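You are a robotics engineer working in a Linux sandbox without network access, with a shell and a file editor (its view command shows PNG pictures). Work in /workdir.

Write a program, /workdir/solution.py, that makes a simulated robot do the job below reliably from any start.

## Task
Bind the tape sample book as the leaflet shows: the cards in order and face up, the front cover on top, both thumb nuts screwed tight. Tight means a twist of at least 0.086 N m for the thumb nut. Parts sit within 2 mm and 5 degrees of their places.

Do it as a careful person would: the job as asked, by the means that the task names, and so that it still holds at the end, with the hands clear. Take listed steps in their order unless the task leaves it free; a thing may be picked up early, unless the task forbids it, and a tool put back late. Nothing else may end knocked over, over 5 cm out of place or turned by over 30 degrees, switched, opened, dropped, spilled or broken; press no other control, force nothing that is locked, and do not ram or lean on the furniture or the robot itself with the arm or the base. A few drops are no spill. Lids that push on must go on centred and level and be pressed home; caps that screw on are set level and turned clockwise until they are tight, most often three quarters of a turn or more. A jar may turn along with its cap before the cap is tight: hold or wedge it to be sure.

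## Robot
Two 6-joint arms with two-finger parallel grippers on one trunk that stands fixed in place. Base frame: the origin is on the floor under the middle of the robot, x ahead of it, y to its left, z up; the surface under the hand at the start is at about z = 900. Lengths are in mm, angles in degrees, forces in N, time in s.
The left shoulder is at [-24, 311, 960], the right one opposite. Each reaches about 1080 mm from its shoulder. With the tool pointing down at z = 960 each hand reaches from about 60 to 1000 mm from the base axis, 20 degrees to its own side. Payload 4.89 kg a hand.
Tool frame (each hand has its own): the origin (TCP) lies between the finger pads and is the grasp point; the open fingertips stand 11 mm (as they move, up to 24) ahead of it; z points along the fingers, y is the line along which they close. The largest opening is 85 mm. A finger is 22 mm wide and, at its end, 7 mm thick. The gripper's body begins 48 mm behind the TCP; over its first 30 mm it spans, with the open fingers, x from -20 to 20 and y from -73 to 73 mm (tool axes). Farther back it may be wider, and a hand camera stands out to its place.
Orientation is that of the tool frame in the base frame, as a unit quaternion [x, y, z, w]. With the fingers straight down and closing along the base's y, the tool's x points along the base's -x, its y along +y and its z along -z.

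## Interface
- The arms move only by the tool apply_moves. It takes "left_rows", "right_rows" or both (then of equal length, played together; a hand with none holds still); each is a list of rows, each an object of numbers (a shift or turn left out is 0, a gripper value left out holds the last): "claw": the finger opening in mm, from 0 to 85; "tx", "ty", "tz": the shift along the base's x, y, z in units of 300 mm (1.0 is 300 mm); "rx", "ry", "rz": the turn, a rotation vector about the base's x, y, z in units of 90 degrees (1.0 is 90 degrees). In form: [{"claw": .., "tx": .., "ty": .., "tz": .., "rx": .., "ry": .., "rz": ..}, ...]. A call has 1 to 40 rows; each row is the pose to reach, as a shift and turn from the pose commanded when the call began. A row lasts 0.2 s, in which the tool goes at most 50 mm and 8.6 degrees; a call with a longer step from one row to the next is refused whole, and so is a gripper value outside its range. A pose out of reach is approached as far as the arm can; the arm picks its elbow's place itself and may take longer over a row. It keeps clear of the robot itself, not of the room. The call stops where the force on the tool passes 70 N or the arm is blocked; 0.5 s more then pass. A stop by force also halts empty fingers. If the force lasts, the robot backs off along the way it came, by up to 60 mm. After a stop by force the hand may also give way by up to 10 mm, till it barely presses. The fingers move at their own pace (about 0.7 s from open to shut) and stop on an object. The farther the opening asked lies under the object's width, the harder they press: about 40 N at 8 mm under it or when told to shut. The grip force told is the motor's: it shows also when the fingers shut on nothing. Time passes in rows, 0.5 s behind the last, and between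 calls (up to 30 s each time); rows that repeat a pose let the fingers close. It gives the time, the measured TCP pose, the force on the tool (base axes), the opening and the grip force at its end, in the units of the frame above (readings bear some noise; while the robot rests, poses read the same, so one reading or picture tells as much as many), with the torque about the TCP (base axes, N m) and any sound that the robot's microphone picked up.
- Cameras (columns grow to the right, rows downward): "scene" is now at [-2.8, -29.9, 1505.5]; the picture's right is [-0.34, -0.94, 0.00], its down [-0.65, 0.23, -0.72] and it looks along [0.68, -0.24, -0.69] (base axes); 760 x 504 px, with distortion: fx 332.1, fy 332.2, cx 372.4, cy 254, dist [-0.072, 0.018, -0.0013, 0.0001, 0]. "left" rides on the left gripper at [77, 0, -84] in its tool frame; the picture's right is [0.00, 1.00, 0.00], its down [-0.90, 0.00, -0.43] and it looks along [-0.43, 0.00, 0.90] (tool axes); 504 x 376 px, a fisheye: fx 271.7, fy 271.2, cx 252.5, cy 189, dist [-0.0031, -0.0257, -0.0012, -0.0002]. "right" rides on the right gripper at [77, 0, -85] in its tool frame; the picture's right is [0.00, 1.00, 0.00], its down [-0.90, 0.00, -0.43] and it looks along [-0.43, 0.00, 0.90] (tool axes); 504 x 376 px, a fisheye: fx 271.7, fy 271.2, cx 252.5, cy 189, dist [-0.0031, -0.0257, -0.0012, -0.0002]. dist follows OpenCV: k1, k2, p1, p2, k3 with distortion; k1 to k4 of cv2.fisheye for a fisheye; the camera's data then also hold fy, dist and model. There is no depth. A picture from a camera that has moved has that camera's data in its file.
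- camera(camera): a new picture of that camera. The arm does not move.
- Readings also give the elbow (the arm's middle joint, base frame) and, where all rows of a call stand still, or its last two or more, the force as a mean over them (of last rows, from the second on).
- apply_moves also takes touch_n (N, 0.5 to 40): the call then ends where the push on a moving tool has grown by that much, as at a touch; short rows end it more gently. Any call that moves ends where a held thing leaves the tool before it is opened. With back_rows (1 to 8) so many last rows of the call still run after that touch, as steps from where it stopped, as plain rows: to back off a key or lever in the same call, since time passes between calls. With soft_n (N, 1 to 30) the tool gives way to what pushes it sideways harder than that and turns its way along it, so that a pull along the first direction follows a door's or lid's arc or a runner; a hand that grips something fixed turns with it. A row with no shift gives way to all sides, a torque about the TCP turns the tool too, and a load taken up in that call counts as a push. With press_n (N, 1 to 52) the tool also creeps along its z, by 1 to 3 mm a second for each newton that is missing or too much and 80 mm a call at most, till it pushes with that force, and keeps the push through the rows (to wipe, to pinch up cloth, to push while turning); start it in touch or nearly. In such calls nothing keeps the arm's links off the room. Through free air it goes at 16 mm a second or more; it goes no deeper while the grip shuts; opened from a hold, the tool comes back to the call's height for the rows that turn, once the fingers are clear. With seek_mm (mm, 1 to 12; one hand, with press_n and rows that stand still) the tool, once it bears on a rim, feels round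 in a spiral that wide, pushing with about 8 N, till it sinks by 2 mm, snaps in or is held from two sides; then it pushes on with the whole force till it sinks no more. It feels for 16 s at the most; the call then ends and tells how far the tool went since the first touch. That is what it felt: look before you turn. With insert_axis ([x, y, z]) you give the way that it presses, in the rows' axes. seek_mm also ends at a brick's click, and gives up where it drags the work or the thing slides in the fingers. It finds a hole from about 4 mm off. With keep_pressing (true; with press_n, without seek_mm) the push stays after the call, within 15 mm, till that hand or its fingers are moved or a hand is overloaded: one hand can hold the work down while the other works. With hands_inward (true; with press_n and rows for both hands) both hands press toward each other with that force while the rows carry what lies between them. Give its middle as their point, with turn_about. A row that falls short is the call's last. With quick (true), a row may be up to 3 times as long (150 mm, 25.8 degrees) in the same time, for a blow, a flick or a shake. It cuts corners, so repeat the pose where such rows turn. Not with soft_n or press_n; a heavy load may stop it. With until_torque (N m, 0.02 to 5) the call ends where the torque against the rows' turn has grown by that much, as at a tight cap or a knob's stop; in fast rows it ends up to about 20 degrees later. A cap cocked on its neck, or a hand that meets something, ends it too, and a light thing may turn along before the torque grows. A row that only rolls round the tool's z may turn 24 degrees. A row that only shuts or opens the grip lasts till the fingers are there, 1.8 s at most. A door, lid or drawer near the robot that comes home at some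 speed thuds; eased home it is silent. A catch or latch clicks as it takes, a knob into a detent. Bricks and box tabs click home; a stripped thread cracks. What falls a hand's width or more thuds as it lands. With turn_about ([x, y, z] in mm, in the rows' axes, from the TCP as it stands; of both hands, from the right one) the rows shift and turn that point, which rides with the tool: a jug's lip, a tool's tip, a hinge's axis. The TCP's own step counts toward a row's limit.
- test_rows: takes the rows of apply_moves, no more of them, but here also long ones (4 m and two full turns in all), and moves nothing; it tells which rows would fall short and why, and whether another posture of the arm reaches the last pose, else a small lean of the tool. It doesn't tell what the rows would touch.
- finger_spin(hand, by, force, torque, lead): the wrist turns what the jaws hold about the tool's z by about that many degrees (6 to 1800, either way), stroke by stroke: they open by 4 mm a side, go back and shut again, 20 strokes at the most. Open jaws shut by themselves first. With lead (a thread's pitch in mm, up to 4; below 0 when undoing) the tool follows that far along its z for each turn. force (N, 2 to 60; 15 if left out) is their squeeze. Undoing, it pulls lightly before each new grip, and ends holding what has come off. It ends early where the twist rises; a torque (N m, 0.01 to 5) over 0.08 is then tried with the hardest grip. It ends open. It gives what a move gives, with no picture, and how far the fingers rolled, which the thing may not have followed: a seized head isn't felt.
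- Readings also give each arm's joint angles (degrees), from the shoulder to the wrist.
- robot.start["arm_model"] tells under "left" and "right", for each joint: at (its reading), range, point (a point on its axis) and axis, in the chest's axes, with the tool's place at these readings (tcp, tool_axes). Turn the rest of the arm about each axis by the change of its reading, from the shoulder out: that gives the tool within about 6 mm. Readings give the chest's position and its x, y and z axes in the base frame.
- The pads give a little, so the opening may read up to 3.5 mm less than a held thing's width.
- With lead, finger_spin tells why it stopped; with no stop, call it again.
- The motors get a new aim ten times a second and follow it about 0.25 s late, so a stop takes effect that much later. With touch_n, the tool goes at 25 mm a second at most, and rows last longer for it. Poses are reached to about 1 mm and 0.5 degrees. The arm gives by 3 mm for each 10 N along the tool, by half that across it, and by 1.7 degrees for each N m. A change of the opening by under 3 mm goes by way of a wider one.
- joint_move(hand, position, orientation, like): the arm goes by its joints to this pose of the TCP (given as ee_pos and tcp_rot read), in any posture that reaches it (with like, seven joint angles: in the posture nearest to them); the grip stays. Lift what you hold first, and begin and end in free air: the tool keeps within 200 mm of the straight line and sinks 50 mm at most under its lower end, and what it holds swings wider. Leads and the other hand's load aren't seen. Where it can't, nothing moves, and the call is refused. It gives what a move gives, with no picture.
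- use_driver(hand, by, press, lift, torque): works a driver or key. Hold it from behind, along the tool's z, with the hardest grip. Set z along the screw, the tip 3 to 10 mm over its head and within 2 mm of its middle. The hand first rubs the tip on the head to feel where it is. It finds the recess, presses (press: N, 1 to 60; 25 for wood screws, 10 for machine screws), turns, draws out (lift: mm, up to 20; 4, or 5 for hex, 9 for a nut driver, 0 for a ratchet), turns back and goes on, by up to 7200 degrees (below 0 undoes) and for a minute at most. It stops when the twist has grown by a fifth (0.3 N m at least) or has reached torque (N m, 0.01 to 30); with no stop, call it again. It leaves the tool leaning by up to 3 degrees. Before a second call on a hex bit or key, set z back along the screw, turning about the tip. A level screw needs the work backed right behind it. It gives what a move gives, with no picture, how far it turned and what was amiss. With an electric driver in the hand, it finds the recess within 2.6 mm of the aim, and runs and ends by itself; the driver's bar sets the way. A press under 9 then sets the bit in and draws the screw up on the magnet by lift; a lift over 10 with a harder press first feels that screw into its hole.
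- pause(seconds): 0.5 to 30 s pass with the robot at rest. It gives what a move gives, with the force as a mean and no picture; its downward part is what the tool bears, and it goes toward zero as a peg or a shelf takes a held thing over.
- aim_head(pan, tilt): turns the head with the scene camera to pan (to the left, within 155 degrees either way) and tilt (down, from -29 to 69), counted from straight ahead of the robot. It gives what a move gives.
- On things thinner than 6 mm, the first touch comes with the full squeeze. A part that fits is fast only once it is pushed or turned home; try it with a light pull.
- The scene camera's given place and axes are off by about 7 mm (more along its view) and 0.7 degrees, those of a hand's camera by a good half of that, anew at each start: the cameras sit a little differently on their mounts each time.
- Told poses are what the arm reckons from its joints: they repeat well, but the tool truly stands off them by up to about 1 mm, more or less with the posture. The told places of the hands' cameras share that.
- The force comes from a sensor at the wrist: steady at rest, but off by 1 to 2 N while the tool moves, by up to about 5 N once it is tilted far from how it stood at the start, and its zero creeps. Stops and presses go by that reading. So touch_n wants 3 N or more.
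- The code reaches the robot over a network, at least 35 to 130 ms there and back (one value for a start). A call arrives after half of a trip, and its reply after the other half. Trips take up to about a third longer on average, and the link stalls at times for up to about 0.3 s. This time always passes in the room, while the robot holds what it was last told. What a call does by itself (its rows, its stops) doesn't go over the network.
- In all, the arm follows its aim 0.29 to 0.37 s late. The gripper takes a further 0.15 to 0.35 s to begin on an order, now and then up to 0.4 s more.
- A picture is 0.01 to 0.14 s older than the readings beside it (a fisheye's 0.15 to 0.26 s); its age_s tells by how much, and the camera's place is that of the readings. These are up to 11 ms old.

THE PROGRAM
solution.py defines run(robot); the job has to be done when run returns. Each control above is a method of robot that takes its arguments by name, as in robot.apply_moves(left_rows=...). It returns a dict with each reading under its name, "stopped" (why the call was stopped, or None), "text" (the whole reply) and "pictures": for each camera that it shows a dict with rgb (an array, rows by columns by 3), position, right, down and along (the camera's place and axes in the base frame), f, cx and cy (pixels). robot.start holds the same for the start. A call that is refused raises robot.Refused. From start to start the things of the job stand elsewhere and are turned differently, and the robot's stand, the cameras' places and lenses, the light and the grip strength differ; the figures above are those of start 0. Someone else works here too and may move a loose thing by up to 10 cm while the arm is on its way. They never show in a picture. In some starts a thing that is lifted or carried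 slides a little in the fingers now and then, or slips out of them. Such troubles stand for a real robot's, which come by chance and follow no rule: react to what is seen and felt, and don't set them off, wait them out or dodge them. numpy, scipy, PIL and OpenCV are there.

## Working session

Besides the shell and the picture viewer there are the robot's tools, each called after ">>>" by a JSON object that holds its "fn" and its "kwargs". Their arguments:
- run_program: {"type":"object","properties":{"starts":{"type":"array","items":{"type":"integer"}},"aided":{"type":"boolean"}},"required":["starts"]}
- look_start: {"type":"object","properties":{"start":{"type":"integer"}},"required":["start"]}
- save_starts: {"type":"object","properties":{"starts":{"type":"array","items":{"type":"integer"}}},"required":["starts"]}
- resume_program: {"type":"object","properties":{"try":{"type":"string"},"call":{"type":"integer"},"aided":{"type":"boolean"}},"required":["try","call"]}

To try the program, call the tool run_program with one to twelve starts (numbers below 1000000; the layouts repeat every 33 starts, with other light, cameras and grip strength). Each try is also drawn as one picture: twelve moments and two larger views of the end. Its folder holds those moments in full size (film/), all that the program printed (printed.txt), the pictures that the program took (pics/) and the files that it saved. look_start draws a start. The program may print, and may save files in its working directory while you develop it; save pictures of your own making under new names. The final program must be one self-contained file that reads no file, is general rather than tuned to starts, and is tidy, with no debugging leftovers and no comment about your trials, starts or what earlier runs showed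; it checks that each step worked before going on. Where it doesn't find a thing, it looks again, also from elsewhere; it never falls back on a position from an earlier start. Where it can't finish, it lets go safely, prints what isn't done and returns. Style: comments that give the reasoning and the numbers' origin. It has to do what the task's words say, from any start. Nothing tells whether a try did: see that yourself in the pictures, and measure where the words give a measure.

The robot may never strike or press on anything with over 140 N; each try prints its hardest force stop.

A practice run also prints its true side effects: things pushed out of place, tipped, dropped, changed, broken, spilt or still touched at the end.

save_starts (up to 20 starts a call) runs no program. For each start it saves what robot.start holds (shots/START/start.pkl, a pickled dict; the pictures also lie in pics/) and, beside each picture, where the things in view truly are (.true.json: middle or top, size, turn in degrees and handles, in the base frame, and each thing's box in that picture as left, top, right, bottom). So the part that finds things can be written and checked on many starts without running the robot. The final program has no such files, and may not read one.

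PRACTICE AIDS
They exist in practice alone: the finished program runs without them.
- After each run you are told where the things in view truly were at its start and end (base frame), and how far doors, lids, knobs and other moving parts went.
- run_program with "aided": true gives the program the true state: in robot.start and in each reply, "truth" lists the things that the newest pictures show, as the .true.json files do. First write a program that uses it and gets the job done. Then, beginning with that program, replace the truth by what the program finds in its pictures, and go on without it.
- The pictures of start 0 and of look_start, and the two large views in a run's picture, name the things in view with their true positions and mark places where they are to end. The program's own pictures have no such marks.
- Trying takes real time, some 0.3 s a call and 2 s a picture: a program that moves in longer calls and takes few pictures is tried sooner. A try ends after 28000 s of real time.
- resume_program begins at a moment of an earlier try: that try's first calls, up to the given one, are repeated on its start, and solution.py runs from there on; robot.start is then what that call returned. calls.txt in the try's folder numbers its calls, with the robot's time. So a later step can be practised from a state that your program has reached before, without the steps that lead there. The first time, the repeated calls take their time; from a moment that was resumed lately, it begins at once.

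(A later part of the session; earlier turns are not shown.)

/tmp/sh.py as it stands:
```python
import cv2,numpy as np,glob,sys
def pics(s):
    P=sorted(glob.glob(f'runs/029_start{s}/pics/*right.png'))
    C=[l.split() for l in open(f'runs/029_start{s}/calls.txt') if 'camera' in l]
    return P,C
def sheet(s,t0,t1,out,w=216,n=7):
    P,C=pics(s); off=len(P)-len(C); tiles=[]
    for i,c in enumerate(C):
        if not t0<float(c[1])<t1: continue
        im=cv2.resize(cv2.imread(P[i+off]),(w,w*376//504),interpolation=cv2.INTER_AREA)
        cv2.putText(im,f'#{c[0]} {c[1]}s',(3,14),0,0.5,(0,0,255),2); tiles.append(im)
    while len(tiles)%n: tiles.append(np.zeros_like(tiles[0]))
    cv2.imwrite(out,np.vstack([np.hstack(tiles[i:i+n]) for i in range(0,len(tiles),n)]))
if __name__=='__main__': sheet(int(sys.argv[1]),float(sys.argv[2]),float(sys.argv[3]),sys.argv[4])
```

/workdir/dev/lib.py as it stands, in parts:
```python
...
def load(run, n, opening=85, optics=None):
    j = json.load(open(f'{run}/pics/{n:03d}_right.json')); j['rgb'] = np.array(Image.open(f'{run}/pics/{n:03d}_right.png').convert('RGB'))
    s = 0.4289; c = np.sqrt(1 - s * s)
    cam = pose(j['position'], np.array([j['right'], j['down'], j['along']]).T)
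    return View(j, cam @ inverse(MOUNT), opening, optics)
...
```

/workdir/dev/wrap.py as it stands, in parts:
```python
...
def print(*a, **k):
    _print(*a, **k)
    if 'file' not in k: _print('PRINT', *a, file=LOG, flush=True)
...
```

View /tmp/b.png

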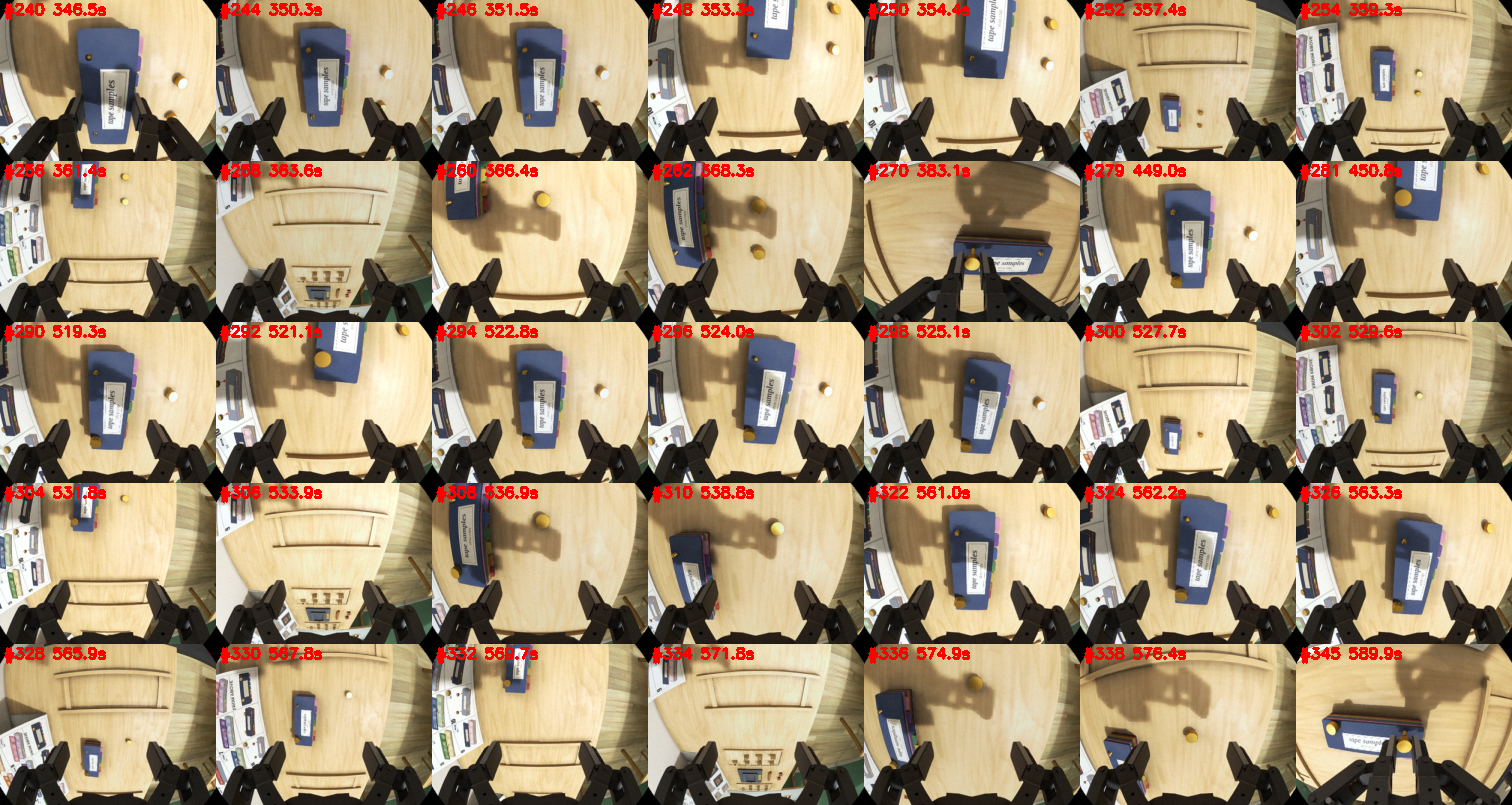

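```bash
cd /workdir; python3 - <<'X'
import sys; sys.path.insert(0,'/tmp')
import sh
sh.sheet(3006,25,385,'/tmp/c.png',w=150,n=10); sh.sheet(3018,25,345,'/tmp/d.png',w=150,n=10)
import numpy as np
# end truth: back (x,y,yaw), cards red..pink, front, nuts
E={3006:[(683,-272,-165),(682,-269,-165),(682,-269,-165),(682,-269,-165),(682,-270,-165),(682,-269,-164),(682,-269,-164),(683,-269,-165),(683,-272,-165),(736,-275),(639,-302)],
3009:[(679,-271,-160),(678,-268,-161),(678,-268,-160),(678,-268,-160),(677,-267,-160),(678,-268,-160),(678,-268,-160),(678,-268,-160),(679,-271,-160),(637,-304),(732,-270)],
3014:[(690,-290,179),(690,-287,179),(690,-287,179),(690,-286,179),(690,-287,179),(690,-287,179),(690,-287,179),(690,-287,179),(690,-291,179),(639,-306),(739,-309)],
3017:[(619,-405,-176),(619,-402,-176),(619,-402,-177),(619,-402,-176),(619,-402,-177),(619,-402,-177),(619,-402,-177),(619,-402,-176),(619,-405,-176),(570,-425),(670,-419)],
3018:[(577,-361,172)]+[(578,-357,172)]*7+[(577,-360,172),(624,-384),(525,-370)],
3020:[(635,-295,162),(636,-292,162),(636,-291,162),(636,-291,162),(636,-292,162),(636,-291,162),(636,-291,162),(636,-291,162),(635,-295,162),(582,-296),(677,-327)],
3022:[(600,-318,179),(600,-314,179),(599,-314,180),(599,-314,179),(600,-314,180),(600,-314,180),(599,-314,179),(599,-314,179),(599,-318,179),(549,-334),(649,-335)],
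3023:[(613,-314,-158),(612,-311,-157),(612,-311,-157)]+[(611,-311,-158)]*5+[(612,-315,-158),(573,-349),(665,-311)],
3025:[(723,-318,-176),(722,-315,-175),(723,-315,-175),(723,-314,-175),(722,-314,-176),(722,-314,-176),(722,-315,-176),(722,-315,-176),(722,-318,-176),(774,-331),(674,-339)],
3029:[(684,-304,-176),(684,-300,-177),(684,-300,-177),(684,-301,-177),(684,-301,-177),(684,-301,-177),(684,-300,-177),(684,-301,-177),(684,-304,-177),(735,-318),(636,-324)],
3031:[(670,-261,-162),(668,-258,-162),(669,-258,-162),(669,-258,-162),(668,-258,-162),(669,-258,-162),(669,-258,-162),(668,-258,-162),(670,-261,-162),(723,-262),(628,-293)],
3034:[(723,-292,-162),(722,-288,-161),(722,-288,-162),(722,-288,-162),(722,-288,-162),(722,-288,-162),(722,-288,-161),(723,-288,-161),(724,-292,-161),(681,-324),(776,-292)]}
for s,e in E.items():
    x,y,a=e[0]; c,n=np.cos(np.radians(a)),np.sin(np.radians(a)); loc=lambda p:np.array([[c,n],[-n,c]])@(np.array(p[:2])-(x,y))
    cards=max(np.linalg.norm(loc(p)-(0,-3.5)) for p in e[1:8]); front=np.linalg.norm(loc(e[8]))
    nuts=max(np.linalg.norm(np.abs(loc(p))-(50,17)) for p in e[9:]); ang=max(abs((p[2]-a+180)%360-180) for p in e[1:9])
    print(s,'worst card %.1f front %.1f nut %.1f mm, turn %d deg'%(cards,front,nuts,ang))
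X
```

```text
3006 worst card 1.4 front 0.0 nut 0.6 mm, turn 1 deg
3009 worst card 1.1 front 0.0 nut 0.8 mm, turn 1 deg
3014 worst card 0.5 front 1.0 nut 1.3 mm, turn 0 deg
3017 worst card 0.5 front 0.0 nut 0.5 mm, turn 1 deg
3018 worst card 0.7 front 1.0 nut 0.9 mm, turn 0 deg
3020 worst card 0.7 front 0.0 nut 0.5 mm, turn 0 deg
3022 worst card 1.2 front 1.0 nut 1.1 mm, turn 1 deg
3023 worst card 0.7 front 1.4 nut 0.7 mm, turn 1 deg
3025 worst card 0.9 front 1.0 nut 0.6 mm, turn 1 deg
3029 worst card 0.6 front 0.0 nut 0.8 mm, turn 1 deg
3031 worst card 1.0 front 0.0 nut 0.5 mm, turn 0 deg
3034 worst card 1.3 front 1.0 nut 0.7 mm, turn 1 deg
```

View /tmp/c.png

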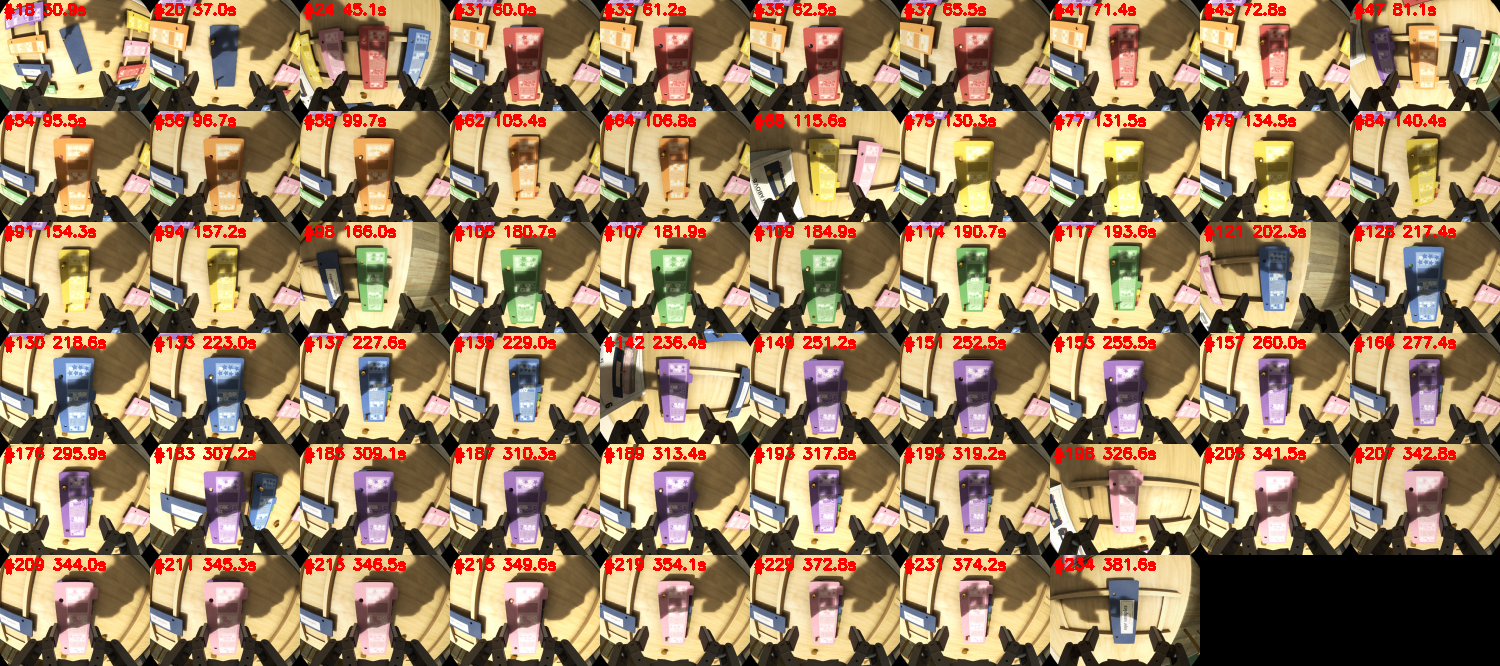

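View /tmp/d.png

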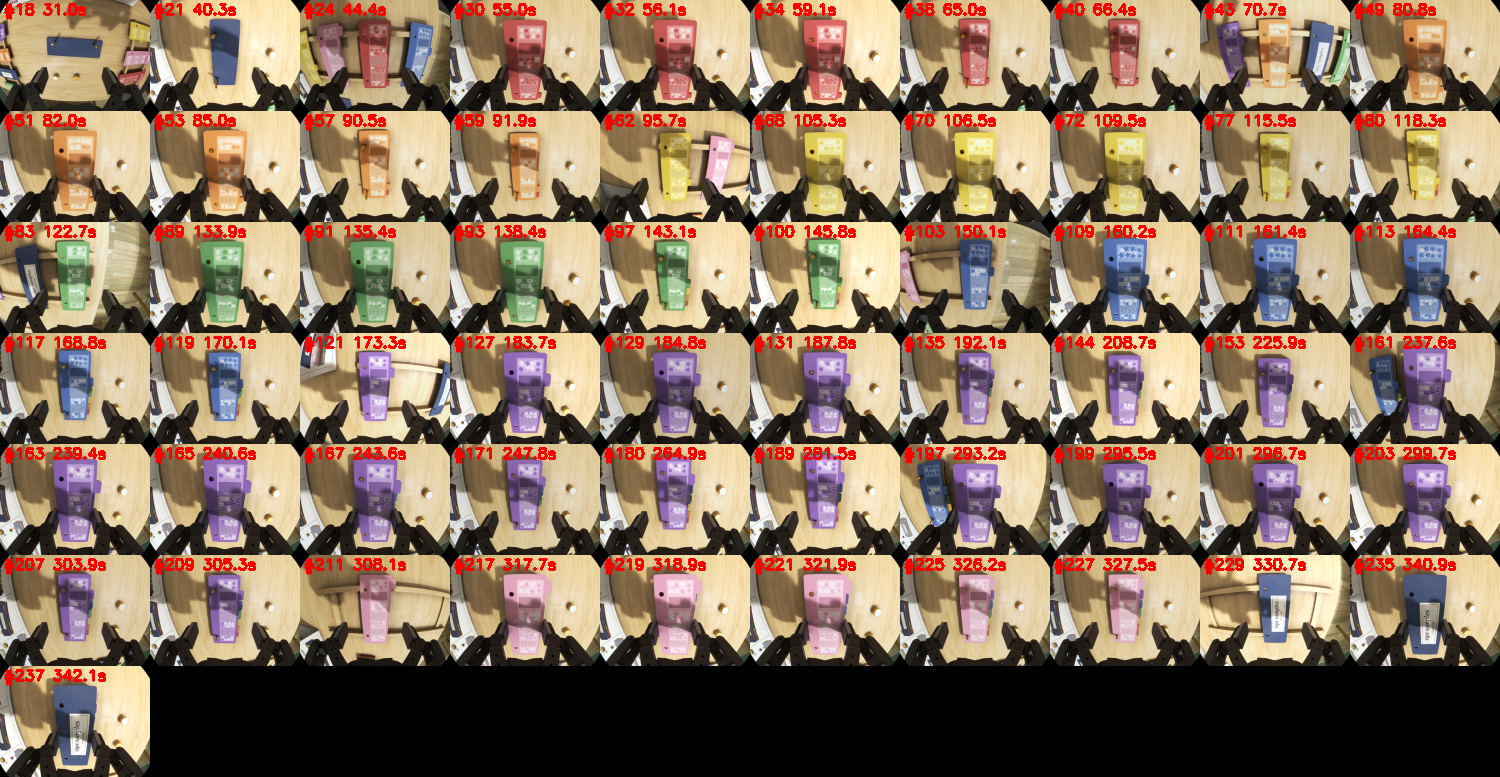

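```bash
cd /workdir; cat runs/029_start3018/pics/136_right.json | head -40 | tr -d '\n '; echo; python3 - <<'X'
import cv2,numpy as np,json
rows=[]
for s,ns in ((3018,(135,144,153,171,189,207)),(3006,(157,166,176,193,219,229))):
    t=[]
    for n in ns:
        im=cv2.imread(f'runs/029_start{s}/pics/{n+1:03d}_right.png')[30:330,190:320]
        im=cv2.resize(im,None,fx=1.9,fy=1.9,interpolation=cv2.INTER_CUBIC); cv2.putText(im,f'{s} #{n}',(3,18),0,0.6,(0,0,255),2); t.append(im)
        print(s,n,json.load(open(f'runs/029_start{s}/pics/{n+1:03d}_right.json'))['position'])
    rows.append(np.hstack(t))
cv2.imwrite('/tmp/e.png',np.vstack(rows))
X
sed -n 131,156p runs/029_start3018/calls.txt | tr '\n' ';'
```

```text
{"position":[500.9,-351.4,1028.3],"right":[0.0667,0.9978,-0.0081],"down":[0.9005,-0.0567,0.4312],"along":[0.4298,-0.0361,-0.9022],"f":271.7,"cx":252.5,"cy":189.0,"fy":271.2,"dist":[-0.0031,-0.0257,-0.0012,-0.0002],"model":"fisheye","age_s":0.191}
3018 135 [500.9, -351.4, 1028.3]
3018 144 [796.1, -428.5, 1047.1]
3018 153 [498.0, -353.2, 1038.8]
131 187.8 s camera;132 189.1 s apply_moves;133 190.6 s apply_moves;134 192.0 s apply_moves;135 192.1 s camera;136 193.2 s apply_moves;137 194.7 s apply_moves;138 199.3 s apply_moves;139 200.6 s apply_moves;140 204.7 s apply_moves;141 205.8 s pause;142 207.2 s apply_moves;143 208.7 s apply_moves;144 208.7 s camera;145 209.9 s apply_moves;146 211.9 s apply_moves;147 216.6 s apply_moves;148 217.8 s apply_moves;149 221.8 s apply_moves;150 223.0 s pause;151 224.4 s apply_moves;152 225.9 s apply_moves;153 225.9 s camera;154 227.5 s apply_moves;155 228.9 s apply_moves;156 231.2 s apply_moves;[ WARN:0@0.061] global loadsave.cpp:275 findDecoder imread_('runs/029_start3018/pics/172_right.png'): can't open/read file: check file path/integrity
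Traceback (most recent call last):
  File "<stdin>", line 6, in <module>
TypeError: 'NoneType' object is not subscriptable
```

View /tmp/e.png

```text
The path /tmp/e.png does not exist. Please provide a valid path.
```

```bash
cd /workdir; python3 - <<'X'
import cv2,numpy as np,json,sys
sys.path.insert(0,'/tmp'); import sh
rows=[]
for s,ns in ((3018,(135,144,153,171,189,207)),(3006,(157,166,176,193,219,229))):
    t=[]; P,C=sh.pics(s); off=len(P)-len(C); F={int(c[0]):P[i+off] for i,c in enumerate(C)}
    for n in ns:
        im=cv2.imread(F[n])[30:330,190:320]
        im=cv2.resize(im,None,fx=1.9,fy=1.9,interpolation=cv2.INTER_CUBIC); cv2.putText(im,f'{s} #{n}',(3,18),0,0.6,(0,0,255),2); t.append(im)
        print(s,n,json.load(open(F[n].replace('.png','.json')))['position'])
    rows.append(np.hstack(t))
cv2.imwrite('/tmp/e.png',np.vstack(rows))
X
```

```text
3018 135 [497.9, -351.2, 1051.9]
3018 144 [497.4, -351.5, 1051.3]
3018 153 [497.5, -351.7, 1051.1]
3018 171 [512.1, -353.3, 1051.9]
3018 189 [511.5, -353.2, 1051.4]
3018 207 [491.9, -352.1, 1048.9]
3006 157 [706.6, -346.0, 1052.4]
3006 166 [706.5, -344.9, 1051.2]
3006 176 [706.7, -347.1, 1051.5]
3006 193 [705.8, -343.7, 1051.7]
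3006 219 [705.9, -342.9, 1055.3]
3006 229 [706.0, -343.4, 1055.2]
```

View /tmp/e.png

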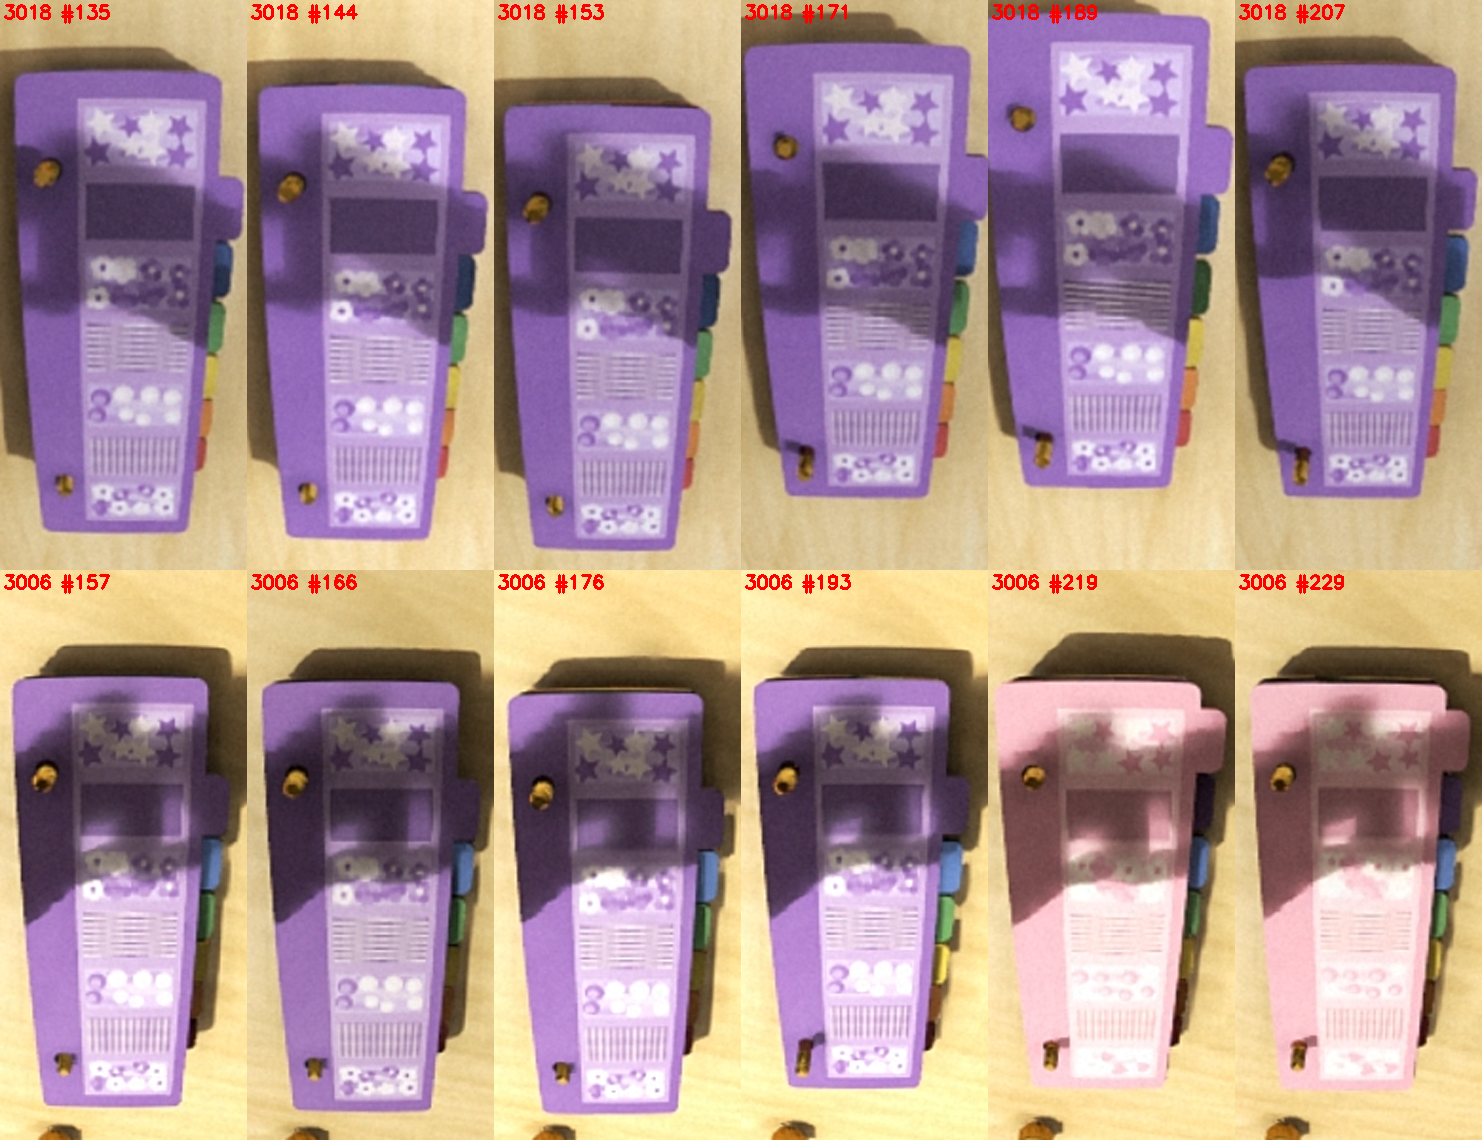

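```bash
cd /workdir; python3 - <<'X'
import sys,cv2,numpy as np; sys.path.insert(0,'/tmp')
import sh
sh.sheet(3009,25,330,'/tmp/c.png',w=136,n=11); sh.sheet(3017,25,345,'/tmp/d.png',w=136,n=11)
cv2.imwrite('/tmp/f.png',np.vstack([cv2.imread('/tmp/c.png'),np.full((12,136*11,3),255,np.uint8),cv2.imread('/tmp/d.png')]))
for s in (3006,3009,3014,3017,3018,3020,3022,3023,3025,3029,3031,3034):
    L=[l.split() for l in open(f'runs/029_start{s}/calls.txt')]
    first=next(i for i,l in enumerate(L) if 'finger_spin' in l)
    print(s,'pauses before the first nut:',[l[0] for l in L[:first] if 'pause' in l])
X
cmp solution.py runs/029_start3034/solution.py && echo "solution.py is the file that was tried"
```

```text
3006 pauses before the first nut: ['163', '172', '225']
3009 pauses before the first nut: ['197']
3014 pauses before the first nut: []
3017 pauses before the first nut: ['149', '158']
3018 pauses before the first nut: ['141', '150', '177', '186']
3020 pauses before the first nut: []
3022 pauses before the first nut: []
3023 pauses before the first nut: ['48', '50']
3025 pauses before the first nut: []
3029 pauses before the first nut: []
3031 pauses before the first nut: []
3034 pauses before the first nut: []
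solution.py is the file that was tried
```

View /tmp/f.png

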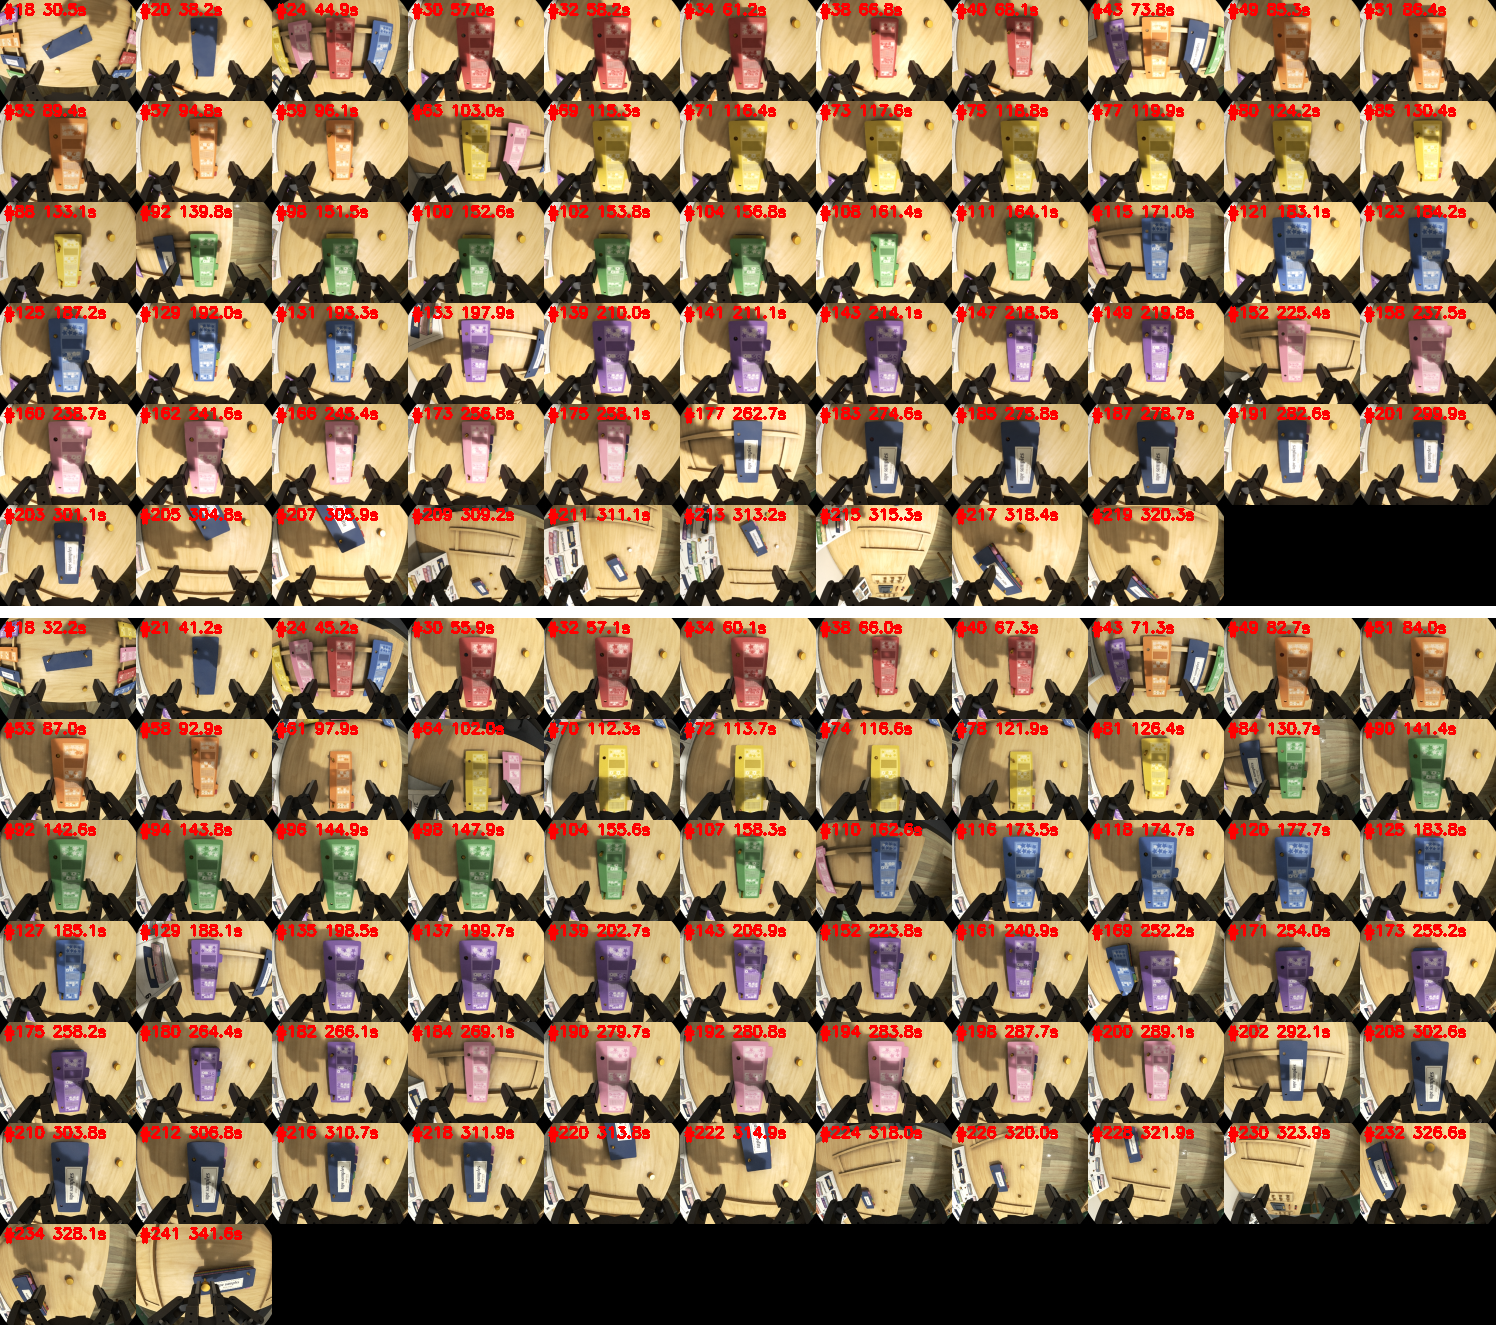

